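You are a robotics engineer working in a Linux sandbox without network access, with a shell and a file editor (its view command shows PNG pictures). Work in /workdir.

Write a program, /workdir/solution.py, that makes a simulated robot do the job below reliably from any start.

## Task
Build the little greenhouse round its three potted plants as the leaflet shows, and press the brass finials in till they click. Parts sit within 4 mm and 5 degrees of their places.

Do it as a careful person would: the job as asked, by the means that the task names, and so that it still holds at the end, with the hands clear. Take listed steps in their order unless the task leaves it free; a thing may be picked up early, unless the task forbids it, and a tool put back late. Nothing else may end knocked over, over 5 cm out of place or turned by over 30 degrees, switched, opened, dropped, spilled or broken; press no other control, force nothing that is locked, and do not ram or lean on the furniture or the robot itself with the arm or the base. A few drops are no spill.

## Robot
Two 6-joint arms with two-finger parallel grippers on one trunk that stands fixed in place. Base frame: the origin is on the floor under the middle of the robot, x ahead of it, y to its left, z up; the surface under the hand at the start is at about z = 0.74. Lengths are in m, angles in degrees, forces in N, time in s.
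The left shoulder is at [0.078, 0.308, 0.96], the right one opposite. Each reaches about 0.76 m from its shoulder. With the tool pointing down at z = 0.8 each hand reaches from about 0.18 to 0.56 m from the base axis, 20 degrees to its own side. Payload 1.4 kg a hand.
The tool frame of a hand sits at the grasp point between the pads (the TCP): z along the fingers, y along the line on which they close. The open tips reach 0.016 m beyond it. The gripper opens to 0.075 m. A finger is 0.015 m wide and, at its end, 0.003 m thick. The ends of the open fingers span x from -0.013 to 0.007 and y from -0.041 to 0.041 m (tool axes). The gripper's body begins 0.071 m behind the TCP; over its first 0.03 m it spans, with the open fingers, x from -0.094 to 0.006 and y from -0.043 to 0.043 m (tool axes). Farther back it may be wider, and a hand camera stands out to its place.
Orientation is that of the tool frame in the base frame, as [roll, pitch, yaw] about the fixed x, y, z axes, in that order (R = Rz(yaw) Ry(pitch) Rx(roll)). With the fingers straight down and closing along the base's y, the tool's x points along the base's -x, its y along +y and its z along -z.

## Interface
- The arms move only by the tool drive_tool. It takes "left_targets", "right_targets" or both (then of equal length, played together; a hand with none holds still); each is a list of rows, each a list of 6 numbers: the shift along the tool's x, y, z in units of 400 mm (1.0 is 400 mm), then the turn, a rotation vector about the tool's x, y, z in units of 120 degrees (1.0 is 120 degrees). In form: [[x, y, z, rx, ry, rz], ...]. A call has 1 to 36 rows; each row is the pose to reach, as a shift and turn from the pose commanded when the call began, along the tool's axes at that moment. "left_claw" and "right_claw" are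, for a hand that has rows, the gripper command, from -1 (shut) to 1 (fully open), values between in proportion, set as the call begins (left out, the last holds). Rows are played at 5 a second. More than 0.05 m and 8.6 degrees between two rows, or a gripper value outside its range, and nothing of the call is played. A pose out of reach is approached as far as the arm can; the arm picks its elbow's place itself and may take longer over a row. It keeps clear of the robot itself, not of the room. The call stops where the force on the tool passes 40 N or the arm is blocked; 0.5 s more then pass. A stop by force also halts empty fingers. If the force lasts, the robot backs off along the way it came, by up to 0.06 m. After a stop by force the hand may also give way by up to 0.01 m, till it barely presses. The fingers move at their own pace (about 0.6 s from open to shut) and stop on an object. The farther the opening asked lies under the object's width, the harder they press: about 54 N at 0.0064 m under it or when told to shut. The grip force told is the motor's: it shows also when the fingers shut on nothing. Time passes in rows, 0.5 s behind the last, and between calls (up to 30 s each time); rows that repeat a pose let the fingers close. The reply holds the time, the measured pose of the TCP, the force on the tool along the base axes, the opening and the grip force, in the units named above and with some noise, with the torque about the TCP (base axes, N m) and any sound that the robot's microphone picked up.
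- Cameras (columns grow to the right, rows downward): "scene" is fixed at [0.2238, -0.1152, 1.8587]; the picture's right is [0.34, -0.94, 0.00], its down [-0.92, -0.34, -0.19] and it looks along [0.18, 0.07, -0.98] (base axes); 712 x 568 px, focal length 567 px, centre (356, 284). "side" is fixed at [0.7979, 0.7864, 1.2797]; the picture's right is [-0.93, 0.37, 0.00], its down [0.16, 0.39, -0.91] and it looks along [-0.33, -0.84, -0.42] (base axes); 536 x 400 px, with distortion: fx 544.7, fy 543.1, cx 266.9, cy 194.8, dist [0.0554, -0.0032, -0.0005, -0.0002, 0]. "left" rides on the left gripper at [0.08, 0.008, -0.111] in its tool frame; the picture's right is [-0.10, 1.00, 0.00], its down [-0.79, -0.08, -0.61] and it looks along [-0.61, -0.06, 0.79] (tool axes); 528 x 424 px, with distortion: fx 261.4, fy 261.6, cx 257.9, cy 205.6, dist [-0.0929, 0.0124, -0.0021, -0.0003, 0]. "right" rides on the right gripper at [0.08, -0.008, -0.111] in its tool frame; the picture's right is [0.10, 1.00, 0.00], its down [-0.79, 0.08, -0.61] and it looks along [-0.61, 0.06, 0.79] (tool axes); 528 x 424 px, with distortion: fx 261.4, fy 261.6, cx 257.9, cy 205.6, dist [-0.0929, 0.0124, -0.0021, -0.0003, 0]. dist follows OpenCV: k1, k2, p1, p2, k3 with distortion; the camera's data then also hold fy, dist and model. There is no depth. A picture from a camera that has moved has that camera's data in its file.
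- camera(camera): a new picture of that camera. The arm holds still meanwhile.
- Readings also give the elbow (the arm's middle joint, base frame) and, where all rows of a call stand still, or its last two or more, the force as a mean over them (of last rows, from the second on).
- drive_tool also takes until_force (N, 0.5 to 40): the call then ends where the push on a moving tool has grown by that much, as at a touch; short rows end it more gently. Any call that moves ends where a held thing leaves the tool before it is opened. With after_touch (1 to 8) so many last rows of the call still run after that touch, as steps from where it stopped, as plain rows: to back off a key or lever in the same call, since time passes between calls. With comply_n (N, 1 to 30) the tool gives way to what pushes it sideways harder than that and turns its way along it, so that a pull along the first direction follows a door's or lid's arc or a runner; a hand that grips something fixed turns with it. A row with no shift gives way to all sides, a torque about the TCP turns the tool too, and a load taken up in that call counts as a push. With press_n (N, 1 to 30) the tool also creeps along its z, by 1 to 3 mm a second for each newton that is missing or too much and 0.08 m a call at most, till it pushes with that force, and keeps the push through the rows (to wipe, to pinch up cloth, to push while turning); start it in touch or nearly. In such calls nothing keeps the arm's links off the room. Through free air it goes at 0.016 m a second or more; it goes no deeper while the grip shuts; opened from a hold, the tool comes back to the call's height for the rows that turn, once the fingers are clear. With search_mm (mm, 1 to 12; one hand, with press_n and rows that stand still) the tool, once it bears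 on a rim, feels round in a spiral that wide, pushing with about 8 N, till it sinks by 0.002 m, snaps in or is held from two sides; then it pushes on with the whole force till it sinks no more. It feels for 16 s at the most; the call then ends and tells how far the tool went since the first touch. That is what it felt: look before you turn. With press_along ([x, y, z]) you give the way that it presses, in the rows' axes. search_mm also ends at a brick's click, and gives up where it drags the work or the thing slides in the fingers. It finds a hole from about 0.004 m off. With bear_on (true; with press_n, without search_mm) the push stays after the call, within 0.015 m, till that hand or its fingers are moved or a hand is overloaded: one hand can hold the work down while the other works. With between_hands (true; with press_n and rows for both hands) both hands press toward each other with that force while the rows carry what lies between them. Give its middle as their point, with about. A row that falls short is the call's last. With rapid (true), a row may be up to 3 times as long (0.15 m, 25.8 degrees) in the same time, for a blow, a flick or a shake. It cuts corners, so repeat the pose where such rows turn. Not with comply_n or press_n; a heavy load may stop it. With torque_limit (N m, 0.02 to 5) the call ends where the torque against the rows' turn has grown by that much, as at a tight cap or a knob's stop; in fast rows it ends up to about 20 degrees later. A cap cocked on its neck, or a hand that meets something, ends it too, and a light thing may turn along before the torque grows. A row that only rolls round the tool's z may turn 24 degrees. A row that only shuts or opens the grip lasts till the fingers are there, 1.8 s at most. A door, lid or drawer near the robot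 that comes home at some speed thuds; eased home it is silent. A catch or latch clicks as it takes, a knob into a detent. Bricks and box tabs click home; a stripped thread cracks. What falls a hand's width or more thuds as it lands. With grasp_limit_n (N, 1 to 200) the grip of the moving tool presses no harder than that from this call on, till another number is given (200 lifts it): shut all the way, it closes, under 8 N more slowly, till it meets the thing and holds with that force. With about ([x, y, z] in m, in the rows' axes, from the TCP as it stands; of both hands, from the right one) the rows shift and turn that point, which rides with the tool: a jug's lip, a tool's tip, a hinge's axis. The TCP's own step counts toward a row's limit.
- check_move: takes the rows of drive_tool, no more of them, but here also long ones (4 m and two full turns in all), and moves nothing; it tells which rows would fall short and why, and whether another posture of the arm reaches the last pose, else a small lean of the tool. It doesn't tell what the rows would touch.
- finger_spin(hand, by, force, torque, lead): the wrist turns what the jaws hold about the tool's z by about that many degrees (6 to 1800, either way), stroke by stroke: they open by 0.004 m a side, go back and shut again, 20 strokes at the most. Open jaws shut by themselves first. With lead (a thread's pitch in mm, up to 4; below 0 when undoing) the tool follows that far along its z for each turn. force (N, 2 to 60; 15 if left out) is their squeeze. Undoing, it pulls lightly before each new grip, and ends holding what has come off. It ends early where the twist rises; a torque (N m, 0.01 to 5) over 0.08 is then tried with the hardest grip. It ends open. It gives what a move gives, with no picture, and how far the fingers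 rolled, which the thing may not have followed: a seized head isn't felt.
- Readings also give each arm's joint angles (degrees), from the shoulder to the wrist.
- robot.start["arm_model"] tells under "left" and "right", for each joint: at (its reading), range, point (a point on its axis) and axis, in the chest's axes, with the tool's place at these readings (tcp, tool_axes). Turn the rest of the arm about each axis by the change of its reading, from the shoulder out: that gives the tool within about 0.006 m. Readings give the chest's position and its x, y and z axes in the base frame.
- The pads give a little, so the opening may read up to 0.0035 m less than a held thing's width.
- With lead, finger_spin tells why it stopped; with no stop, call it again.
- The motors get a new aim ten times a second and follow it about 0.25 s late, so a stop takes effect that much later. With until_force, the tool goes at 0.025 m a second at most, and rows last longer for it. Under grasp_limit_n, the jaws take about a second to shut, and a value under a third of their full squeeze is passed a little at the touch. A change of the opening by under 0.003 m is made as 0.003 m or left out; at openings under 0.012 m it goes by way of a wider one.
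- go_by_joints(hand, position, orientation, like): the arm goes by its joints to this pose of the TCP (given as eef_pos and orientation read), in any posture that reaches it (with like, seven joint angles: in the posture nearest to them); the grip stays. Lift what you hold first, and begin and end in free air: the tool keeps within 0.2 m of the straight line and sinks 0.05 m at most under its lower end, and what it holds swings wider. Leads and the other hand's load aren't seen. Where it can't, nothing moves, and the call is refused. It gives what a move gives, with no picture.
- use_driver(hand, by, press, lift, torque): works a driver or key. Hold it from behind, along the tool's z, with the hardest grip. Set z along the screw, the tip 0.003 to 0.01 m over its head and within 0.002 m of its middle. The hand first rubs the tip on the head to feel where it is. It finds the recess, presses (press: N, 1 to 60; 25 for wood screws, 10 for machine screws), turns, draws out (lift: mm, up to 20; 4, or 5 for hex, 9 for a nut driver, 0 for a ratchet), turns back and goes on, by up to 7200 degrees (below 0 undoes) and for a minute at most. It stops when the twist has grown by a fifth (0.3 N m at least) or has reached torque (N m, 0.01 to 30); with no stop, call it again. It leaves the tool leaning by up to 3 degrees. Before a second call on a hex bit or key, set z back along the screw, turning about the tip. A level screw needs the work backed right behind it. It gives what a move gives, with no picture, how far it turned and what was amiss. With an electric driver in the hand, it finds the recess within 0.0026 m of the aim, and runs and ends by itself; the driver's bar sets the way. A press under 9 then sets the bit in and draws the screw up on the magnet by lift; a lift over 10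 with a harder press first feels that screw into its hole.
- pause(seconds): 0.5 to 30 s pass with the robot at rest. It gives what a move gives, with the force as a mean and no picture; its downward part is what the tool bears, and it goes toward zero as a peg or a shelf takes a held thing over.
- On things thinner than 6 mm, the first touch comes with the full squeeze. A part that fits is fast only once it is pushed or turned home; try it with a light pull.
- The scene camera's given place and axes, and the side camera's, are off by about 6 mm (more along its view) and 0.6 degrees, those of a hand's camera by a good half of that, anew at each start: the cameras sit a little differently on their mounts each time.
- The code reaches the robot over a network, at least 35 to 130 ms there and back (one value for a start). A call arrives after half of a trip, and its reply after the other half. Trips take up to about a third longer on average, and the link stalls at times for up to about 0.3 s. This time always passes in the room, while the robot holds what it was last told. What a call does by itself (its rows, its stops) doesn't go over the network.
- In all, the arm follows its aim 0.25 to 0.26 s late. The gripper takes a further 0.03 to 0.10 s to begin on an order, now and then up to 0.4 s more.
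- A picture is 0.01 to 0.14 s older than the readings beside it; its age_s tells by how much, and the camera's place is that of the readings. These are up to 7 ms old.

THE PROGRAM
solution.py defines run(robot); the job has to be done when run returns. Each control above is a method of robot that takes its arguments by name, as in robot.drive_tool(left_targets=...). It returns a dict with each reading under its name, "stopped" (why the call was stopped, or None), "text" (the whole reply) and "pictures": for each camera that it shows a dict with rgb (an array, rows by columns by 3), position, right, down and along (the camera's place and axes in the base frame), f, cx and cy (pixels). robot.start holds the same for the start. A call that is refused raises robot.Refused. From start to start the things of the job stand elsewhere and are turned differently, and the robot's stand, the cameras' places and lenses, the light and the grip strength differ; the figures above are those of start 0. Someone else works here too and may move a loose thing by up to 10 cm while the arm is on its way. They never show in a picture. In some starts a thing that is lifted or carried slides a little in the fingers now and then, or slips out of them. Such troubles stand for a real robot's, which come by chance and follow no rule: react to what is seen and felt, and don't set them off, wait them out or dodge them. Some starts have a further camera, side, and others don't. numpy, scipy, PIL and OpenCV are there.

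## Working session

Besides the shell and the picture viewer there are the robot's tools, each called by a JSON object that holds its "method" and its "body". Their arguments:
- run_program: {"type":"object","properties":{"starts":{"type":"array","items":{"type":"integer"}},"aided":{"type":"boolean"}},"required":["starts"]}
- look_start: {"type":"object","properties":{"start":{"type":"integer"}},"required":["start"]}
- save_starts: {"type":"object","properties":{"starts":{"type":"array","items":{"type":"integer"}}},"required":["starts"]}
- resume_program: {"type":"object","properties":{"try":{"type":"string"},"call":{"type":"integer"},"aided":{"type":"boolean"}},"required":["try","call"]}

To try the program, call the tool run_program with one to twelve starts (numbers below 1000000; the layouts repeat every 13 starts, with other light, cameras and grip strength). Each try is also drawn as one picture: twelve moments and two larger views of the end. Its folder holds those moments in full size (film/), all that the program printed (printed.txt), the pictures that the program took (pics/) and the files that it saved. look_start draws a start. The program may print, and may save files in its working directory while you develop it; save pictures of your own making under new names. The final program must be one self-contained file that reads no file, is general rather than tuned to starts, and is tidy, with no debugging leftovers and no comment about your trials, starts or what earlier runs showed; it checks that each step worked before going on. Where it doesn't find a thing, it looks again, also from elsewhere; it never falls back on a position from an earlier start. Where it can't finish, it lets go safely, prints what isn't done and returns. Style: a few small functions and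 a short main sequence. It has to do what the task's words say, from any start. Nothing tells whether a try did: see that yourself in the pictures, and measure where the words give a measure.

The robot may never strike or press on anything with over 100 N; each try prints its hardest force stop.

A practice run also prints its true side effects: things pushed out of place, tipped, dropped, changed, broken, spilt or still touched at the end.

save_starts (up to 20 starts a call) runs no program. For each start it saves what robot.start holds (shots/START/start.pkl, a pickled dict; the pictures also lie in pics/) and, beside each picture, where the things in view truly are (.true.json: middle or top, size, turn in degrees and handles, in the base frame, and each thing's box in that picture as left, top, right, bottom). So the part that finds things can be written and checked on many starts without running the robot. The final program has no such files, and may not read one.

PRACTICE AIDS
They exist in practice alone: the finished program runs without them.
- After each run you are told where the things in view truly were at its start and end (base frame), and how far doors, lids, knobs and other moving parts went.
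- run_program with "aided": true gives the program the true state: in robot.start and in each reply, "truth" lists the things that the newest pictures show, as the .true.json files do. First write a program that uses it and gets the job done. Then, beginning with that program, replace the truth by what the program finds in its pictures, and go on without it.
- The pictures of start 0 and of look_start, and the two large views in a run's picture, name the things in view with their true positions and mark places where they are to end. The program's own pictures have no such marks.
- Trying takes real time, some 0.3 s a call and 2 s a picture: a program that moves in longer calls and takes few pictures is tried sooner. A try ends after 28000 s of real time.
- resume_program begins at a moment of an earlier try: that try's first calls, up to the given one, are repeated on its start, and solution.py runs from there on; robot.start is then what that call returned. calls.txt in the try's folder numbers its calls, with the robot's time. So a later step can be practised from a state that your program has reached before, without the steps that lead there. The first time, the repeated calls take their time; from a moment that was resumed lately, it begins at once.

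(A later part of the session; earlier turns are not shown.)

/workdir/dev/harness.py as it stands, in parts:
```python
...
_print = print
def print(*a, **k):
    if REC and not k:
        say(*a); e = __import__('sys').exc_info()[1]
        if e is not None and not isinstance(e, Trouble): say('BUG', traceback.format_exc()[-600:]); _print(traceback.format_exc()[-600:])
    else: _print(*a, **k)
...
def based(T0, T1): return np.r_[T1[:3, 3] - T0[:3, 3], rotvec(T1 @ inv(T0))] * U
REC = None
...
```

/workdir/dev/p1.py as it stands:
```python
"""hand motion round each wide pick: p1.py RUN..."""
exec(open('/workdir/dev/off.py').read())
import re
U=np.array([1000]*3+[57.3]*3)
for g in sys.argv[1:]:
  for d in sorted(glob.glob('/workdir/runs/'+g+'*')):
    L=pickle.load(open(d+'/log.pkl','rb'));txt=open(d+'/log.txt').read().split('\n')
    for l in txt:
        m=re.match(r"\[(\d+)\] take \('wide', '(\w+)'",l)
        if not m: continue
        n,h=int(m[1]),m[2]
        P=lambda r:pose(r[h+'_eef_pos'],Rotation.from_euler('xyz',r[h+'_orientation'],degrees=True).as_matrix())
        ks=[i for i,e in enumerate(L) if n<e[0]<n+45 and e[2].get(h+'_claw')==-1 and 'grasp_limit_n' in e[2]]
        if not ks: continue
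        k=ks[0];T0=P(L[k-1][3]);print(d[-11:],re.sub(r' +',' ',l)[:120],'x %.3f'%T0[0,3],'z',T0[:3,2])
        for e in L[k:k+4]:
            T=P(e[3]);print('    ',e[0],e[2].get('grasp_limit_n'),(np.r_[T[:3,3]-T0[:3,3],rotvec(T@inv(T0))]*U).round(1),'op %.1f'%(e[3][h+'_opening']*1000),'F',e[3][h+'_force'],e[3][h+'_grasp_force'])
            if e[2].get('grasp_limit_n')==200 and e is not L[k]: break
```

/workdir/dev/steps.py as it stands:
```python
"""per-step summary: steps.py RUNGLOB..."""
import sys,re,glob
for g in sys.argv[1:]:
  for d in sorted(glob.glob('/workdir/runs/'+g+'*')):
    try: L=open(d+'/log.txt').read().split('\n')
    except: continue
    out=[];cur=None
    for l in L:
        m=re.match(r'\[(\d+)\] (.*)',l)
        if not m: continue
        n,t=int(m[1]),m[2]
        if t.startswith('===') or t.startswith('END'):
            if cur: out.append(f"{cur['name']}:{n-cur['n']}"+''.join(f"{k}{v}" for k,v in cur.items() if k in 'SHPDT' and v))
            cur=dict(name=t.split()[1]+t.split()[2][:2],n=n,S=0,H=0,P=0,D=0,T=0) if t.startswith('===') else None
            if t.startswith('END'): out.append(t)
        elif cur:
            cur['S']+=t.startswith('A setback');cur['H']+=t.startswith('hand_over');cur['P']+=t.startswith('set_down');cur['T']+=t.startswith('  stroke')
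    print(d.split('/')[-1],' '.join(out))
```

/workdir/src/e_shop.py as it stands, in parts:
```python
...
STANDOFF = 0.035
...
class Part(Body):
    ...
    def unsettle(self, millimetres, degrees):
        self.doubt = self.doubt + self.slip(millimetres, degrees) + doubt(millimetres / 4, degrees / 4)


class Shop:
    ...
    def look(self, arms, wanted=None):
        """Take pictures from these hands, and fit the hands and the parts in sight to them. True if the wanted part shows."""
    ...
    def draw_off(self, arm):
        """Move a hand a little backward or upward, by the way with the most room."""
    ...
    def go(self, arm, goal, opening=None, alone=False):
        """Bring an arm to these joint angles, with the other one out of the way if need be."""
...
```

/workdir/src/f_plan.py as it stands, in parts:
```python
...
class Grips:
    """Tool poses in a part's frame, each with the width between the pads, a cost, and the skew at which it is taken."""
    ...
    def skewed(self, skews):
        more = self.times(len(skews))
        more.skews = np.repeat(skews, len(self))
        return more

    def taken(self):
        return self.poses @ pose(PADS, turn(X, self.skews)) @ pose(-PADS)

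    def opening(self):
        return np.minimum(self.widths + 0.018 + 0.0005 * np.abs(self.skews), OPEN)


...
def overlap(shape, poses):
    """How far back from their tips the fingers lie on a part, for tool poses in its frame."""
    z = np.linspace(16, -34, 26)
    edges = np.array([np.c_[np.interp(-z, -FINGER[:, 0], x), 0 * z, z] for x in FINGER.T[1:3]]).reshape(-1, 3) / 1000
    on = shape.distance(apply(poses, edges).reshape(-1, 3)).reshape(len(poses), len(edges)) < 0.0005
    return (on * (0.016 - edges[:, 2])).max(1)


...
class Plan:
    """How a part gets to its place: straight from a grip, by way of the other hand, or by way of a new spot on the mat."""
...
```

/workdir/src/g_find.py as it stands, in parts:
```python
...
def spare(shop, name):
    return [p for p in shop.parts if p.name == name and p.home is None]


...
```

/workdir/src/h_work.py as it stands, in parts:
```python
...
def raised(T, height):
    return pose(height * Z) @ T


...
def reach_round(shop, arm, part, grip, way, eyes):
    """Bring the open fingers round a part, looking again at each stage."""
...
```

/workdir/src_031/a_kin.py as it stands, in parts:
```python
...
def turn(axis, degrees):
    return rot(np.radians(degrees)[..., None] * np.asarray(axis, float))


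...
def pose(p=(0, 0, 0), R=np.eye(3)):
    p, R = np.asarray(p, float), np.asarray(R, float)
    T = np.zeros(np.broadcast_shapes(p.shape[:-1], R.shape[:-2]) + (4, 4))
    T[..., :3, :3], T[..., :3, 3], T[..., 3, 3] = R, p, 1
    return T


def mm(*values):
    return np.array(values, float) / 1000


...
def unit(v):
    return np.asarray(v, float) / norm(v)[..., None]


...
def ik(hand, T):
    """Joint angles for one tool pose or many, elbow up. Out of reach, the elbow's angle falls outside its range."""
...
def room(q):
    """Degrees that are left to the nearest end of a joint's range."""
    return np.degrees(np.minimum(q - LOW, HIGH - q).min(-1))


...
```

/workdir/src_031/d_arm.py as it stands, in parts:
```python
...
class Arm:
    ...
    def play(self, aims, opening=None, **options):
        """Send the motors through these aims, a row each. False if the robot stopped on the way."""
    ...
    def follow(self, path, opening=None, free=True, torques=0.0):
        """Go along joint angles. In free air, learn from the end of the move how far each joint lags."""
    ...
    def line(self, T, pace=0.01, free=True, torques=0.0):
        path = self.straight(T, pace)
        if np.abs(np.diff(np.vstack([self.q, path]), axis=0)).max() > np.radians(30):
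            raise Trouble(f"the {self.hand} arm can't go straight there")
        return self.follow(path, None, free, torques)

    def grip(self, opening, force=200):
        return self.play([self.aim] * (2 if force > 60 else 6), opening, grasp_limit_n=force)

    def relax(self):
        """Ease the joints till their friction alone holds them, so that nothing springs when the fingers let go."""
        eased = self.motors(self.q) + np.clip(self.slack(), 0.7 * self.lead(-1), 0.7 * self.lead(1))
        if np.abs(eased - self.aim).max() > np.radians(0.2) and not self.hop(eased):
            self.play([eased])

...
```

```bash
cd /workdir && python dev/steps.py 032 && python dev/p1.py 032_start39 032_start42 032_start47 2>&1 | cut -c1-170; python dev/p1.py 032_start51 | cut -c1-170 | head -30
```

```text
032_start39 0re:91S1P2 1bl:41 2ye:38 3po:48 4po:43 5po:44 6po:48 7wi:229S1T40 8wi:119S4 9na:232T74 10na:66 11ea:50 12ga:41 13ga:50 14ri:42 15fi:946S19P4T25 END 15 t=3562 real=3332
032_start42 0re:44 1bl:38 2ye:37 3po:41 4po:48 5po:43 6po:51 7wi:269S1H2T30 8wi:165S3 END 8 t=1353 real=1145
032_start47 0re:89 1bl:39 2ye:47 3po:50 4po:45 5po:44 6po:44 7wi:225T62 8wi:86 9na:255T81 10na:78 11ea:71S1 12ga:43 13ga:42 14ri:55 15fi:791S21T37 END 15 t=3479 real=2814
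032_start51 0re:90 1bl:44 2ye:61S1 3po:49 4po:62 5po:52 6po:41 7wi:322S1T99 8wi:466S23 END 8 t=2156 real=1808
032_start39 [489] take ('wide', 'left', 'at', ([ 58.2, 224.9, 0.2]), 'tilt', 52.0, 'skew', -8, ([ 0. , 18.3, 103.9])) x 0.616 z [ 0.22 -0.75 -0.62]
     501 12 [-1.3 -0.3 -2.2 -0.  -1.1 -1.6] op 4.2 F [-5.9, 0.2, 1.2] 13.7
     502 None [ 3.2 -1.  56.9  2.  -1.7 -0.3] op 2.5 F [7.8, -0.8, 0.3] 9.3
     503 200 [ 3.  -1.  57.1  1.9 -1.7 -0.3] op 2.1 F [6.7, -1.2, 0.8] 53.6
032_start39 [625] take ('wide', 'left', 'at', ([109.6, 225.3, 0.1]), 'tilt', 45.0, 'skew', -16, ([ 0. , 29.7, 104.7])) x 0.659 z [ 0.36 -0.64 -0.68]
     639 12 [-2.   0.7 -4.8  0.7  0.  -0.6] op 6.5 F [-0.4, 1.4, 0.4] 37.5
     640 None [-9.7  7.4 -2.2  2.1  4.4 -0.6] op 6.1 F [-6.8, -0.1, -11.9] 11.8
     641 None [-6.   1.5 -5.   0.7  5.5 -1.6] op 6.3 F [-12.2, 2.8, 4.3] 11.4
     642 None [-1.2  4.7 -6.  -0.1  5.2 -1.1] op 6.3 F [3.6, -1.5, 1.2] 12.6
032_start39 [649] take ('wide', 'left', 'at', ([115.6, 228. , -10.2]), 'tilt', 46.0, 'skew', 0, ([ 0. , 17.7, 93.7])) x 0.648 z [ 0.32 -0.66 -0.68]
     686 12 [-1.9 -1.1 -2.4  0.3 -0.1 -1. ] op 4.4 F [-4.9, 1.3, 0.1] 13.6
     687 None [-1.2  5.8 45.4  1.   0.5  0.6] op 2.3 F [-7.7, 0.3, -1.7] 8.9
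     688 200 [-1.1  6.  47.5  1.   0.5  0.6] op 1.7 F [-8.5, 0.2, -1.6] 54.2
032_start39 [655] take ('wide', 'left', 'at', ([116.9, 228.3, -10.2]), 'tilt', 53.0, 'skew', 0, ([ 0. , 6.3, 92.9])) x 0.648 z [ 0.32 -0.66 -0.68]
     686 12 [-1.9 -1.1 -2.4  0.3 -0.1 -1. ] op 4.4 F [-4.9, 1.3, 0.1] 13.6
     687 None [-1.2  5.8 45.4  1.   0.5  0.6] op 2.3 F [-7.7, 0.3, -1.7] 8.9
     688 200 [-1.1  6.  47.5  1.   0.5  0.6] op 1.7 F [-8.5, 0.2, -1.6] 54.2
032_start39 [663] take ('wide', 'left', 'at', ([117.6, 215.3, -10.1]), 'tilt', 52.0, 'skew', -8, ([ -0. , -5.7, 103.9])) x 0.648 z [ 0.32 -0.66 -0.68]
     686 12 [-1.9 -1.1 -2.4  0.3 -0.1 -1. ] op 4.4 F [-4.9, 1.3, 0.1] 13.6
     687 None [-1.2  5.8 45.4  1.   0.5  0.6] op 2.3 F [-7.7, 0.3, -1.7] 8.9
     688 200 [-1.1  6.  47.5  1.   0.5  0.6] op 1.7 F [-8.5, 0.2, -1.6] 54.2
032_start39 [674] take ('wide', 'left', 'at', ([110.3, 223.1, -0.6]), 'tilt', 45.0, 'skew', -12, ([ 0. , 29.7, 104.7])) x 0.648 z [ 0.32 -0.66 -0.68]
     686 12 [-1.9 -1.1 -2.4  0.3 -0.1 -1. ] op 4.4 F [-4.9, 1.3, 0.1] 13.6
     687 None [-1.2  5.8 45.4  1.   0.5  0.6] op 2.3 F [-7.7, 0.3, -1.7] 8.9
     688 200 [-1.1  6.  47.5  1.   0.5  0.6] op 1.7 F [-8.5, 0.2, -1.6] 54.2
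032_start42 [411] take ('wide', 'left', 'at', ([ 58.1, 225. , 0.3]), 'tilt', 45.0, 'skew', -16, ([ 0. , 29.7, 104.7])) x 0.617 z [ 0.3  -0.67 -0.68]
     425 12 [-1.1  0.6 -0.5  0.1  0.1 -0. ] op 5.3 F [0.5, 0.1, 0.3] 12.5
     426 None [-5.7 -4.  26.   0.4  1.9 -0.3] op 3.0 F [-1.4, -0.3, -2.3] 9.1
     427 200 [-6.2 -3.8 26.3  0.4  2.  -0.3] op 2.3 F [4.8, 0.8, -1.2] 52.3
032_start42 [490] take ('wide', 'left', 'at', ([109.8, 225.1, 0. ]), 'tilt', 45.0, 'skew', -24, ([ 0. , 29.7, 104.7])) x 0.667 z [ 0.41 -0.67 -0.62]
     503 12 [ 2.1  1.4  4.   0.4 -0.5  0. ] op 4.9 F [4.1, 0.7, 1.8] 11.2
     504 None [ 0.5  0.7 50.4 -0.2 -0.2  0.1] op 2.3 F [-6.5, -0.9, -1.2] 9.8
     505 200 [ 0.2  0.6 50.3 -0.2 -0.   0.1] op 1.5 F [-3.2, -0.4, -0.3] 52.1
032_start47 [549] take ('wide', 'left', 'at', ([ 58. , 224.9, 0.3]), 'tilt', 52.0, 'skew', 0, ([-0. , -5.7, 92.9])) x 0.571 z [-0.01 -0.79 -0.61]
     560 200 [-0.3 -0.6 -0.8 -0.   0.2 -0.1] op 2.1 F [-6.9, 0.2, 1.2] 56.2
     561 None [-3.4  1.7 31.8  0.2  1.8 -0.1] op 2.1 F [-4.2, -1.4, -1.3] 56.2
     562 None [-4.2  2.7 39.7 -0.1  3.2  0.4] op 2.1 F [-5.4, -0.4, 0.0] 56.0
     563 200 [-4.4  2.8 39.6 -0.1  3.3  0.4] op 2.1 F [-5.2, -0.1, -0.4] 55.9
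032_start47 [630] take ('wide', 'left', 'at', ([109.8, 224.8, 0.5]), 'tilt', 37.0, 'skew', -16, ([ 0. , 28.9, 105.3])) x 0.620 z [ 0.24 -0.58 -0.78]
     639 12 [-2.3 -0.1 -2.7 -0.   0.4 -0.2] op 6.3 F [-1.1, 2.5, 4.1] 13.5
     640 None [-4.7  6.3 18.7  1.7  3.3  0. ] op 3.5 F [2.7, -1.7, -1.1] 9.9
     641 None [ 4.1 -0.4 42.   0.1  1.   0.1] op 2.4 F [-5.8, 0.6, -1.4] 8.0
     642 200 [ 3.3 -0.5 41.9  0.1  1.1  0.2] op 1.8 F [-6.0, 0.4, -2.2] 56.3
032_start51 [666] take ('wide', 'left', 'at', ([ 57.9, 225. , 0.2]), 'tilt', 45.0, 'skew', -16, ([ 0. , 41.7, 104.7])) x 0.620 z [ 0.24 -0.71 -0.66]
     684 12 [-1.3  0.8 -0.2 -0.1  0.2 -0. ] op 5.8 F [1.4, -0.2, 1.6] 13.6
     685 None [-5.6 -1.7 20.4  1.7  1.9 -0.2] op 3.5 F [3.8, 0.2, -1.9] 10.8
     686 200 [-5.7 -1.6 20.6  1.7  2.  -0.2] op 2.6 F [2.1, 0.5, -2.6] 58.1
032_start51 [702] take ('wide', 'left', 'at', ([ 59.3, 230.7, -0.9]), 'tilt', 45.0, 'skew', -16, ([ 0. , 41.7, 104.7])) x 0.619 z [ 0.24 -0.7  -0.68]
     711 12 [ 0.1  0.1 -2.3  0.1  0.2  0.1] op 6.4 F [-1.4, 0.6, 3.2] 13.8
     712 None [-6.9  1.6 16.   0.3  1.3 -1.3] op 3.2 F [1.9, 0.0, -3.5] 14.7
     713 None [ 0.5  2.5 25.5 -0.6  1.7  0.1] op 3.5 F [-6.9, -1.9, -3.4] 15.4
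     714 200 [-1.3  2.2 25.7 -0.7  2.1  0. ] op 2.9 F [-7.3, -1.4, -1.2] 58.2
032_start51 [768] take ('wide', 'left', 'at', ([110. , 225.1, 0. ]), 'tilt', 45.0, 'skew', -24, ([ 0. , 5.7, 104.7])) x 0.668 z [ 0.39 -0.64 -0.67]
     780 12 [-0.2 -0.2  0.  -0.   0.1  0.3] op 7.4 F [-1.1, 0.4, 0.6] 8.8
     781 None [ 0.   2.8 19.  -0.   0.4 -0.2] op 0.0 F [0.1, 0.0, -2.0] 0.6
     782 None [-1.   1.9 17.8 -0.   0.6 -0.2] op 0.0 F [0.0, 0.0, -0.5] 0.7
     783 None [-62.2  -9.6   3.3   0.7  28.   79.9] op 0.0 F [4.8, 0.2, -0.3] 0.3
032_start51 [793] take ('wide', 'left', 'at', ([110.3, 224.4, -0.1]), 'tilt', 38.0, 'skew', -28, ([ 0. , 40.9, 105.3])) x 0.671 z [ 0.4  -0.56 -0.72]
     805 12 [-0.6  0.  -0.2 -0.8 -0.  -0.4] op 9.3 F [-1.4, 0.2, 0.9] 10.3
     806 None [-3.5 -3.2 16.1  1.   2.3 -0.2] op 0.0 F [-2.2, -0.4, -0.8] 39.2
     807 None [-3.8 -2.7 15.8  1.   2.3 -0.1] op 0.0 F [-1.8, -0.8, -1.2] 39.5
     808 None [-40.4  26.2   7.1 -22.7  37.7  59.7] op 0.0 F [5.6, 0.7, -0.3] 38.7
032_start51 [814] take ('wide', 'left', 'at', ([110.4, 224.8, 0.4]), 'tilt', 45.0, 'skew', -20, ([ 0. , 5.7, 104.7])) x 0.663 z [ 0.35 -0.65 -0.67]
     828 12 [ 0.7 -1.   0.3 -0.1 -0.1  0.2] op 5.8 F [-0.5, 0.6, 0.9] 9.7
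     829 None [-1.3 -0.8 18.1  0.1  0.8 -0.4] op 0.0 F [-1.4, 0.8, 0.0] 25.9
     830 None [-1.5 -0.3 18.   0.1  0.8 -0.4] op 0.0 F [0.5, 0.5, 0.0] 25.6
     831 None [-34.   72.1 -16.1 -26.8  38.1  46.9] op 0.0 F [4.8, -0.1, 0.9] 25.0
032_start51 [837] take ('wide', 'left', 'at', ([110.5, 224.5, 0.3]), 'tilt', 37.0, 'skew', -28, ([ 0. , 52.9, 105.3])) x 0.664 z [ 0.44 -0.55 -0.72]
     848 12 [ 0.1 -0.2 -0.3  0.  -0.1  0.1] op 9.3 F [-0.7, 0.8, 3.8] 18.4
     849 None [ 4.4  3.7 46.5  0.8 -1.2 -0.9] op 0.0 F [-0.9, -0.1, -3.1] 6.4
     850 None [ 3.9  2.9 45.5  0.8 -1.  -1. ] op 0.0 F [-1.0, 0.1, -0.2] 6.8
     851 None [-39.6 -19.   -1.8 -19.8  27.4  68.1] op 0.0 F [6.3, 0.4, -0.2] 7.0
032_start51 [857] take ('wide', 'left', 'at', ([109.6, 224.1, -0.3]), 'tilt', 45.0, 'skew', -24, ([ 0. , 5.7, 104.7])) x 0.667 z [ 0.37 -0.66 -0.66]Exception ignored on flushing sys.stdout:
BrokenPipeError: [Errno 32] Broken pipe
```

```bash
cd /workdir && python - <<'EOF'
import json,glob
t=json.load(open(glob.glob('/workdir/shots/0/pics/*left*.true.json')[0]))
print(list(t)); print([x for x in t['things'] if 'wide' in x['name']][:1])
EOF
cat > dev/x9.py <<'EOF'
arm=shop.arms[0]
def true_pane():
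    r=REC.camera(camera='left');t=r['truth'];t=t['things'] if isinstance(t,dict) else t
    return np.array(max([x['centre'] for x in t if x['name']=='wide pane'],key=lambda c:c[0]))*1000
k=int(round(shop.mat.pose[1,3]*20+2.3))
TR={0:[(45,99,12,1),(45,99,25,1),(45,99,200,1),(45,95,12,1),(45,103,25,1),(60,99,25,1),(30,99,25,1)],
    1:[(45,99,12,-1),(45,99,25,-1),(30,99,25,-1),(45,103,25,-1),(60,103,25,1),(45,103,200,1),(45,88,8,1)],
    2:[(45,99,12,1),(45,99,25,1),(45,99,200,1),(45,95,12,1),(45,103,25,1),(60,99,25,1),(45,88,8,1)],
    3:[(30,99,12,1),(30,99,25,1),(30,101,200,1),(15,99,25,1),(15,101,25,-1),(45,95,25,1),(45,95,6,1)]}[k]
for tilt,z,force,flare in TR:
  try:
    part=max(spare(shop,'wide'),key=lambda p:p.local[0,3]);plan=Plan(shop,part,np.eye(4),.1);opts=[]
    for y in (0,12,24):
        R=turn(X,-float(tilt))@np.c_[np.cross(flare*X,-Z),flare*X,-Z]
        g=Grips((pose(mm(0,y,z),R)@pose(mm(0,0,-8)))[None],np.array([.003]),np.zeros(1)).skewed(np.arange(-36,37,2))
        T=part.pose@g.taken();room_=np.minimum(arm.room(arm.ik(T)),arm.room(arm.ik(pose(.035*Z)@T)))
        opts+=[(abs(g.skews[i]),y,g[i]) for i in np.flatnonzero(room_>9)]
    if not opts: _print('none',tilt,z,flare);continue
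    _,y,g=min(opts,key=lambda o:o[:2]);way=unit(Z-(part.pose@g.poses[0])[:3,2])
    shop.go(arm,arm.ik(pose((STANDOFF+.005)*way)@part.pose@g.taken()[0]),g.opening()[0]);shop.look([arm],part)
    reach_round(shop,arm,part,g,way,[arm]);start=arm.body.pose;p0=true_pane();arm.grip(0.,force);arm.play([arm.aim]*3)
    s=f'T t{tilt} z{z} F{force} fl{flare} xz{start[2,0]:.1f} sk{g.skews[0]} y{y} lev{overlap(part.shape,g.poses)[0]*1000:.0f} op{arm.opening*1000:.1f} f{REC.log[-1][3]["left_grasp_force"]:.0f} d{based(start,arm.body.pose)[:3]} p{true_pane()-p0}'
    for h in (4,8,12,17,23,30,38):
        arm.follow(arm.ik(raised(start,h/1000))[None],free=False);p=true_pane()-p0;d=based(start,arm.body.pose)
        s+=f'\n     h{h} hand {d[0]:.0f},{d[1]:.0f},{d[2]:.1f} op{arm.opening*1000:.1f} f{REC.log[-1][3]["left_grasp_force"]:.0f} pane {p}'
        if p[2]>8.5 or arm.opening<.0015: break
    _print(s,flush=True)
    if arm.opening>.0015: arm.line(start,.004,free=False)
    arm.relax();arm.grip(g.opening()[0]);shop.draw_off(arm);part.unsettle(3,3)
  except Trouble as e: _print('trouble',e)
EOF
echo '{"extra":"/workdir/dev/x9.py","pics":0}' > dev/cfg.json; python -c "
for y in (-.115,-.065,-.015,.035): print(int(round(y*20+2.3)))"
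```

```text
['time_s', 'things']
[{'name': 'wide pane', 'centre': [0.67, 0.11, 0.798], 'size': [0.15, 0.003, 0.099], 'yaw': -90.0, 'tilt': 0, 'foot_top_z': [0.749, 0.848], 'box': [74, 300, 108, 324]}]
0
1
2
3
```

{"method": "run_program", "body": {"starts": [0,7,51,3], "aided": true}}

```text
start 0: the program ran to its end; ended at 156 s after 108 calls; force stops 0; side effects: none; picture: runs/033_start0/film.png
truly, at the start (base frame, m): small aloe pot middle [0.428, -0.05, 0.778], turned -70.0 degrees; small moss pot middle [0.546, 0.198, 0.778], turned 32.0 degrees; small houseleek pot middle [0.428, -0.193, 0.778], turned -149.0 degrees; corner post middle [0.66, 0.25, 0.816], turned -90.0 degrees; corner post middle [0.6, 0.25, 0.816], turned -90.0 degrees; corner post middle [0.54, 0.25, 0.816], turned -90.0 degrees; corner post middle [0.48, 0.25, 0.816], turned -90.0 degrees; wide pane middle [0.67, 0.11, 0.798], turned -90.0 degrees; narrow pane middle [0.566, 0.11, 0.798], turned -90.0 degrees; wide pane middle [0.618, 0.11, 0.798], turned -90.0 degrees; narrow pane middle [0.514, 0.11, 0.798], turned -90.0 degrees; eaves frame middle [0.625, -0.37, 0.755], turned -90.0 degrees; ridge bar middle [0.447, -0.475, 0.758], turned 0.0 degrees; gable middle [0.455, 0.11, 0.776], turned -90.0 degrees; roof pane middle [0.495, -0.34, 0.758], turned -90.0 degrees; gable middle [0.395, 0.11, 0.776], turned -90.0 degrees
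truly, at the end (base frame, m): small aloe pot middle [0.428, -0.05, 0.778], turned -70.0 degrees; small moss pot middle [0.546, 0.198, 0.778], turned 32.0 degrees; small houseleek pot middle [0.428, -0.193, 0.778], turned -149.0 degrees; corner post middle [0.66, 0.25, 0.816], turned -90.0 degrees; corner post middle [0.6, 0.25, 0.816], turned -90.0 degrees; corner post middle [0.54, 0.25, 0.816], turned -90.0 degrees; corner post middle [0.48, 0.25, 0.816], turned -90.0 degrees; wide pane middle [0.669, 0.112, 0.766], turned -90.0 degrees; narrow pane middle [0.566, 0.11, 0.798], turned -90.0 degrees; wide pane middle [0.617, 0.11, 0.799], turned -90.0 degrees; narrow pane middle [0.514, 0.11, 0.798], turned -90.0 degrees; eaves frame middle [0.625, -0.37, 0.755], turned -90.0 degrees; ridge bar middle [0.447, -0.475, 0.758], turned 0.0 degrees; gable middle [0.455, 0.11, 0.776], turned -90.0 degrees; roof pane middle [0.495, -0.34, 0.758], turned -90.0 degrees; gable middle [0.395, 0.11, 0.776], turned -90.0 degrees
T t45 z99 F12 fl1 xz-0.7 sk-20 y0 lev12 op4.6 f14 d[-0.7 -0.2  1.9] p[0. 0. 1.]
     h4 hand -2,-1,8.4 op4.0 f10 pane [-1.  0.  4.]
     h8 hand 5,-1,6.2 op4.0 f11 pane [2. 0. 0.]
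     h12 hand -2,1,8.7 op4.0 f9 pane [-1.  1.  3.]
     h17 hand -3,2,10.0 op3.8 f9 pane [-1.  1.  3.]
     h23 hand 1,-2,30.6 op2.4 f8 pane [13.  0. 26.]
trouble the wide no longer shows
trouble the wide no longer shows
trouble the wide no longer shows
trouble the wide no longer shows
trouble the wide no longer shows
trouble the wide no longer shows
[108] END 0 t=156 real=109

start 7: the program ran to its end; ended at 249 s after 212 calls; force stops 0; side effects: none; picture: runs/033_start7/film.png
truly, at the start (base frame, m): small aloe pot middle [0.346, -0.104, 0.778], turned 27.0 degrees; small moss pot middle [0.37, 0.023, 0.778], turned -115.0 degrees; small houseleek pot middle [0.452, -0.066, 0.778], turned 154.0 degrees; corner post middle [0.66, 0.3, 0.816], turned -90.0 degrees; corner post middle [0.6, 0.3, 0.816], turned -90.0 degrees; corner post middle [0.54, 0.3, 0.816], turned -90.0 degrees; corner post middle [0.48, 0.3, 0.816], turned -90.0 degrees; wide pane middle [0.67, 0.16, 0.798], turned -90.0 degrees; narrow pane middle [0.566, 0.16, 0.798], turned -90.0 degrees; wide pane middle [0.618, 0.16, 0.798], turned -90.0 degrees; narrow pane middle [0.514, 0.16, 0.798], turned -90.0 degrees; eaves frame middle [0.652, -0.376, 0.755], turned 93.0 degrees; ridge bar middle [0.447, -0.425, 0.758], turned 0.0 degrees; gable middle [0.455, 0.16, 0.776], turned -90.0 degrees; roof pane middle [0.526, -0.219, 0.758], turned 173.0 degrees; gable middle [0.395, 0.16, 0.776], turned -90.0 degrees
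truly, at the end (base frame, m): small aloe pot middle [0.346, -0.104, 0.778], turned 27.0 degrees; small moss pot middle [0.37, 0.023, 0.778], turned -115.0 degrees; small houseleek pot middle [0.452, -0.066, 0.778], turned 154.0 degrees; corner post middle [0.66, 0.3, 0.816], turned -90.0 degrees; corner post middle [0.6, 0.3, 0.816], turned -89.0 degrees; corner post middle [0.54, 0.3, 0.816], turned -90.0 degrees; corner post middle [0.48, 0.3, 0.816], turned -90.0 degrees; wide pane middle [0.668, 0.158, 0.799], turned -90.0 degrees; narrow pane middle [0.566, 0.16, 0.798], turned -90.0 degrees; wide pane middle [0.618, 0.16, 0.798], turned -90.0 degrees; narrow pane middle [0.514, 0.16, 0.798], turned -90.0 degrees; eaves frame middle [0.652, -0.376, 0.755], turned 93.0 degrees; ridge bar middle [0.447, -0.425, 0.758], turned 0.0 degrees; gable middle [0.455, 0.16, 0.776], turned -90.0 degrees; roof pane middle [0.526, -0.219, 0.758], turned 173.0 degrees; gable middle [0.395, 0.16, 0.776], turned -90.0 degrees
trouble the fingers do not get round the wide
trouble the fingers do not get round the wide
[122] REPLY drive_tool stopped in row 2 (left hand): the held thing left the tool; the commanded pose is now the measured one None
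T t30 z99 F25 fl-1 xz0.5 sk24 y0 lev24 op7.7 f23 d[ 0.7  3.4 -2.4] p[0. 0. 0.]
     h4 hand -4,3,-1.8 op7.3 f22 pane [-2.  0.  0.]
     h8 hand -4,3,-0.9 op6.6 f43 pane [-3.  0.  1.]
     h12 hand -6,3,-1.2 op6.3 f42 pane [-3. -1.  1.]
     h17 hand -7,3,2.8 op5.9 f22 pane [-3. -1.  2.]
     h23 hand 2,0,22.0 op0.0 f43 pane [ 0. -1.  0.]
trouble the fingers do not get round the wide
trouble the wide is out of reach
[178] REPLY drive_tool stopped in row 2 (left hand): the held thing left the tool; the commanded pose is now the measured one None
T t45 z103 F200 fl1 xz-0.7 sk-28 y0 lev8 op4.6 f56 d[ 0.  -0.6  0.4] p[ 1.  0. -1.]
     h4 hand -4,1,5.5 op0.0 f43 pane [-2.  0. -1.]
[208] REPLY drive_tool stopped in row 2 (left hand): the held thing left the tool; the commanded pose is now the measured one None
T t45 z88 F8 fl1 xz-0.7 sk-26 y0 lev28 op13.6 f12 d[ 0.  -0.2 -0.1] p[-2.  0.  0.]
     h4 hand -2,1,-0.5 op13.3 f9 pane [-3.  0.  0.]
     h8 hand -2,1,-0.1 op13.3 f9 pane [-3.  0.  1.]
     h12 hand -2,1,-0.2 op13.3 f9 pane [-3.  0.  1.]
     h17 hand -4,0,3.5 op12.6 f4 pane [-4.  0.  1.]
     h23 hand -5,2,20.8 op0.0 f25 pane [-2. -1.  1.]
[212] END 0 t=249 real=245

start 51: the program ran to its end; ended at 219 s after 202 calls; force stops 0; side effects: none; picture: runs/033_start51/film.png
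truly, at the start (base frame, m): small aloe pot middle [0.415, -0.11, 0.778], turned -131.0 degrees; small moss pot middle [0.414, 0.098, 0.778], turned -69.0 degrees; small houseleek pot middle [0.326, -0.069, 0.769], turned -41.0 degrees; corner post middle [0.66, 0.35, 0.816], turned -90.0 degrees; corner post middle [0.6, 0.35, 0.816], turned -90.0 degrees; corner post middle [0.54, 0.35, 0.816], turned -90.0 degrees; corner post middle [0.48, 0.35, 0.816], turned -90.0 degrees; wide pane middle [0.67, 0.21, 0.798], turned -90.0 degrees; narrow pane middle [0.566, 0.21, 0.798], turned -90.0 degrees; wide pane middle [0.618, 0.21, 0.798], turned -90.0 degrees; narrow pane middle [0.514, 0.21, 0.798], turned -90.0 degrees; eaves frame middle [0.621, -0.232, 0.755], turned 80.0 degrees; ridge bar middle [0.429, -0.38, 0.758], turned -18.0 degrees; gable middle [0.455, 0.21, 0.776], turned -90.0 degrees; roof pane middle [0.483, -0.245, 0.758], turned 94.0 degrees; gable middle [0.395, 0.21, 0.776], turned -90.0 degrees
truly, at the end (base frame, m): small aloe pot middle [0.415, -0.11, 0.778], turned -131.0 degrees; small moss pot middle [0.413, 0.098, 0.778], turned -69.0 degrees; small houseleek pot middle [0.326, -0.069, 0.769], turned -41.0 degrees; corner post middle [0.659, 0.35, 0.816], turned -90.0 degrees; corner post middle [0.599, 0.35, 0.816], turned -90.0 degrees; corner post middle [0.539, 0.35, 0.816], turned -90.0 degrees; corner post middle [0.479, 0.35, 0.816], turned -90.0 degrees; wide pane middle [0.671, 0.205, 0.799], turned -90.0 degrees; narrow pane middle [0.565, 0.21, 0.798], turned -90.0 degrees; wide pane middle [0.616, 0.21, 0.799], turned -90.0 degrees; narrow pane middle [0.513, 0.21, 0.798], turned -90.0 degrees; eaves frame middle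 [0.621, -0.232, 0.755], turned 80.0 degrees; ridge bar middle [0.429, -0.38, 0.758], turned -18.0 degrees; gable middle [0.454, 0.21, 0.776], turned -90.0 degrees; roof pane middle [0.483, -0.245, 0.758], turned 94.0 degrees; gable middle [0.394, 0.21, 0.776], turned -90.0 degrees
T t45 z99 F12 fl1 xz-0.7 sk-26 y0 lev12 op7.0 f32 d[-1.6 -1.9  0.3] p[0. 0. 0.]
     h4 hand -4,-1,1.9 op6.7 f31 pane [-2.  0.  1.]
     h8 hand -3,-1,3.0 op6.7 f30 pane [-1.  0.  1.]
     h12 hand -3,-1,3.1 op6.4 f30 pane [-1. -1.  1.]
     h17 hand -3,1,9.7 op3.8 f10 pane [-1.  0.  4.]
     h23 hand -0,0,16.8 op3.5 f8 pane [ 1.  0. 10.]
trouble the wide is out of reach
[100] REPLY drive_tool stopped in row 2 (left hand): the held thing left the tool; the commanded pose is now the measured one None
T t45 z99 F200 fl1 xz-0.7 sk-28 y0 lev12 op6.1 f58 d[-1.9 -1.5 -0. ] p[-1. -1. -1.]
     h4 hand -0,1,9.5 op2.9 f58 pane [0. 0. 3.]
     h8 hand -1,1,9.6 op2.9 f58 pane [0. 0. 3.]
     h12 hand 1,0,17.1 op0.0 f40 pane [ 0. -2.  0.]
[134] REPLY drive_tool stopped in row 2 (left hand): the held thing left the tool; the commanded pose is now the measured one None
T t45 z95 F12 fl1 xz-0.7 sk-28 y0 lev18 op10.2 f22 d[-2.5 -0.1  0.4] p[-2.  0.  0.]
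     h4 hand -2,-1,1.4 op10.2 f21 pane [-2.  0.  0.]
     h8 hand -3,-1,1.9 op9.9 f21 pane [-2.  0.  0.]
     h12 hand -3,-1,2.2 op9.9 f20 pane [-2.  0.  0.]
     h17 hand -8,-0,2.3 op9.9 f20 pane [-5.  0.  0.]
     h23 hand -8,2,3.2 op9.9 f20 pane [-5.  0.  0.]
     h30 hand -9,2,3.9 op9.9 f19 pane [-6.  1.  1.]
     h38 hand -6,1,33.2 op0.0 f24 pane [-4.  0.  0.]
[163] REPLY drive_tool stopped in row 2 (left hand): the held thing left the tool; the commanded pose is now the measured one None
T t45 z103 F25 fl1 xz-0.7 sk-28 y0 lev8 op3.5 f24 d[-1.4  0.   0.6] p[1. 0. 0.]
     h4 hand -1,0,1.0 op3.5 f25 pane [1. 0. 0.]
     h8 hand -1,0,6.1 op2.9 f21 pane [1. 0. 3.]
     h12 hand -1,0,6.0 op2.9 f21 pane [2. 0. 3.]
     h17 hand 0,0,15.3 op0.0 f45 pane [ 2. -1. -1.]
trouble the wide is out of reach
[198] REPLY drive_tool stopped in row 2 (left hand): the held thing left the tool; the commanded pose is now the measured one None
T t45 z88 F8 fl1 xz-0.7 sk-24 y0 lev28 op13.8 f9 d[-0.3  0.3 -0. ] p[-1.  0.  1.]
     h4 hand -3,1,1.3 op13.1 f6 pane [-2.  0.  1.]
     h8 hand -2,0,1.6 op13.1 f6 pane [-2.  0.  1.]
     h12 hand -4,1,2.8 op12.2 f8 pane [-3.  0.  1.]
     h17 hand -4,1,4.5 op12.2 f8 pane [-3.  0.  1.]
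     h23 hand 2,-1,33.6 op0.0 f11 pane [2. 0. 1.]
[202] END 0 t=219 real=192

start 3: the program ran to its end; ended at 232 s after 197 calls; force stops 0; side effects: none; picture: runs/033_start3/film.png
truly, at the start (base frame, m): small aloe pot middle [0.325, -0.042, 0.769], turned 122.0 degrees; small moss pot middle [0.35, 0.262, 0.778], turned -89.0 degrees; small houseleek pot middle [0.405, -0.034, 0.778], turned 113.0 degrees; corner post middle [0.66, 0.4, 0.816], turned -90.0 degrees; corner post middle [0.6, 0.4, 0.816], turned -90.0 degrees; corner post middle [0.54, 0.4, 0.816], turned -90.0 degrees; corner post middle [0.48, 0.4, 0.816], turned -90.0 degrees; wide pane middle [0.67, 0.26, 0.798], turned -90.0 degrees; narrow pane middle [0.566, 0.26, 0.798], turned -90.0 degrees; wide pane middle [0.618, 0.26, 0.798], turned -90.0 degrees; narrow pane middle [0.514, 0.26, 0.798], turned -90.0 degrees; eaves frame middle [0.637, -0.274, 0.755], turned 3.0 degrees; ridge bar middle [0.42, -0.321, 0.758], turned -3.0 degrees; gable middle [0.455, 0.26, 0.776], turned -90.0 degrees; roof pane middle [0.495, -0.19, 0.758], turned -90.0 degrees; gable middle [0.395, 0.26, 0.776], turned -90.0 degrees
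truly, at the end (base frame, m): small aloe pot middle [0.325, -0.042, 0.769], turned 122.0 degrees; small moss pot middle [0.35, 0.262, 0.778], turned -89.0 degrees; small houseleek pot middle [0.405, -0.034, 0.778], turned 113.0 degrees; corner post middle [0.66, 0.4, 0.816], turned -90.0 degrees; corner post middle [0.6, 0.4, 0.816], turned -90.0 degrees; corner post middle [0.54, 0.4, 0.816], turned -90.0 degrees; corner post middle [0.48, 0.4, 0.816], turned -90.0 degrees; wide pane middle [0.681, 0.246, 0.765], turned -90.0 degrees; narrow pane middle [0.566, 0.26, 0.798], turned -90.0 degrees; wide pane middle [0.618, 0.26, 0.798], turned -90.0 degrees; narrow pane middle [0.514, 0.26, 0.798], turned -90.0 degrees; eaves frame middle [0.637, -0.274, 0.755], turned 3.0 degrees; ridge bar middle [0.42, -0.321, 0.758], turned -3.0 degrees; gable middle [0.455, 0.26, 0.776], turned -90.0 degrees; roof pane middle [0.495, -0.19, 0.758], turned -90.0 degrees; gable middle [0.395, 0.26, 0.776], turned -90.0 degrees
[61] REPLY drive_tool stopped in row 2 (left hand): the held thing left the tool; the commanded pose is now the measured one None
T t30 z99 F12 fl1 xz-0.5 sk-24 y0 lev10 op5.8 f11 d[0.2 0.8 0.1] p[1. 0. 1.]
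     h4 hand -3,1,0.3 op5.4 f11 pane [-1.  0.  1.]
     h8 hand -5,1,2.6 op5.4 f10 pane [-2.  0.  1.]
     h12 hand -4,1,3.1 op5.4 f10 pane [-2.  0.  1.]
     h17 hand -2,-0,15.7 op0.0 f40 pane [0. 0. 0.]
T t30 z99 F25 fl1 xz-0.5 sk-24 y0 lev10 op6.5 f33 d[-3.3  0.1 -4.3] p[-2.  0.  0.]
     h4 hand -7,1,-5.6 op6.1 f26 pane [-3.  0.  1.]
     h8 hand -7,1,-4.0 op6.1 f26 pane [-3.  0.  1.]
     h12 hand -10,2,2.1 op5.4 f23 pane [-5.  0.  4.]
     h17 hand -9,2,3.1 op5.0 f22 pane [-4.  0.  5.]
     h23 hand -11,1,4.0 op5.0 f21 pane [-5.  0.  6.]
     h30 hand -13,3,6.4 op4.7 f24 pane [-6.  0.  8.]
     h38 hand -15,2,8.1 op4.7 f24 pane [-7.  0.  9.]
[129] REPLY drive_tool stopped in row 2 (left hand): the held thing left the tool; the commanded pose is now the measured one None
T t30 z101 F200 fl1 xz-0.5 sk-24 y0 lev8 op2.9 f52 d[-0.1 -0.3 -0.7] p[2. 0. 0.]
     h4 hand -2,-1,-0.5 op2.5 f52 pane [1. 0. 1.]
     h8 hand -4,0,-1.4 op2.5 f52 pane [0. 0. 0.]
     h12 hand -7,1,-1.2 op2.5 f52 pane [-1.  0.  1.]
     h17 hand -9,-1,0.1 op2.5 f52 pane [-3.  0.  1.]
     h23 hand -10,-0,0.6 op2.5 f52 pane [-3.  0.  1.]
     h30 hand -1,1,26.5 op0.0 f40 pane [-1.  0.  0.]
T t15 z99 F25 fl1 xz-0.3 sk-26 y0 lev8 op0.0 f2 d[1.5 0.1 5.8] p[3. 0. 0.]
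     h4 hand 0,-0,6.9 op0.0 f0 pane [3. 0. 0.]
T t15 z101 F25 fl-1 xz0.3 sk26 y0 lev10 op5.8 f27 d[-6.2 -0.7 -2.6] p[-4.  0.  0.]
     h4 hand -8,-1,-3.1 op5.8 f25 pane [-5.  0.  0.]
     h8 hand -8,-1,-2.8 op5.8 f26 pane [-5.  0.  0.]
     h12 hand -9,-0,-1.7 op5.8 f24 pane [-5.  0.  0.]
     h17 hand -11,0,-0.9 op5.4 f23 pane [-6.  0.  1.]
     h23 hand -12,6,6.4 op4.3 f23 pane [-7.  2.  5.]
     h30 hand 4,1,37.6 op2.5 f23 pane [27. -4. 42.]
trouble the wide no longer shows
trouble the wide no longer shows
[197] END 0 t=232 real=187
```

```bash
cd /workdir && ls && wc -l src/*.py && cat dev/cfg.json && ls dev
```

```text
dev
log.txt
pics
runs
shots
solution.py
src
src_023
src_028
src_030
src_031
start0
v
   128 src/a_kin.py
   328 src/b_vis.py
   214 src/c_shapes.py
   296 src/d_arm.py
   307 src/e_shop.py
   257 src/f_plan.py
   220 src/g_find.py
   498 src/h_work.py
    21 src/i_main.py
  2269 total
{"extra":"/workdir/dev/x9.py","pics":0}
b1.py
b2.py
build.py
bundle1.pkl
c1.py
c2.py
c3.pkl
c3.py
c4.py
c5.py
cfg.json
d1.py
d2.py
d3.py
devarm.py
e1.py
e2.py
e3.py
e4.py
e5.py
e6.py
e7.py
e8.py
f1.py
f2.py
found0.pkl
found1.pkl
found10.pkl
found11.pkl
found2.pkl
found3.pkl
found4.pkl
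found5.pkl
found6.pkl
found7.pkl
found8.pkl
found9.pkl
g1.py
g10.py
g2.py
g3.py
g4.py
g5.py
g6.py
g7.py
g8.py
g9.py
harness.py
j1.py
j2.py
j3.py
k1.py
k2.py
k3.py
kin.py
lg.py
m.py
m1.py
o1.py
o2.py
o3.py
off.py
p1.py
p2.py
p3.py
p4.py
p5.py
p6.py
p7.py
pl.sh
poses1.pkl
pshapes.py
rp.py
st.py
steps.py
sub.py
sv.py
t1.py
v1.py
view.py
vis.py
w1.py
w2.py
x1.py
x2.py
x3.py
x4.py
x5.py
x6.py
x7.py
x8.py
x9.py
z.py
```

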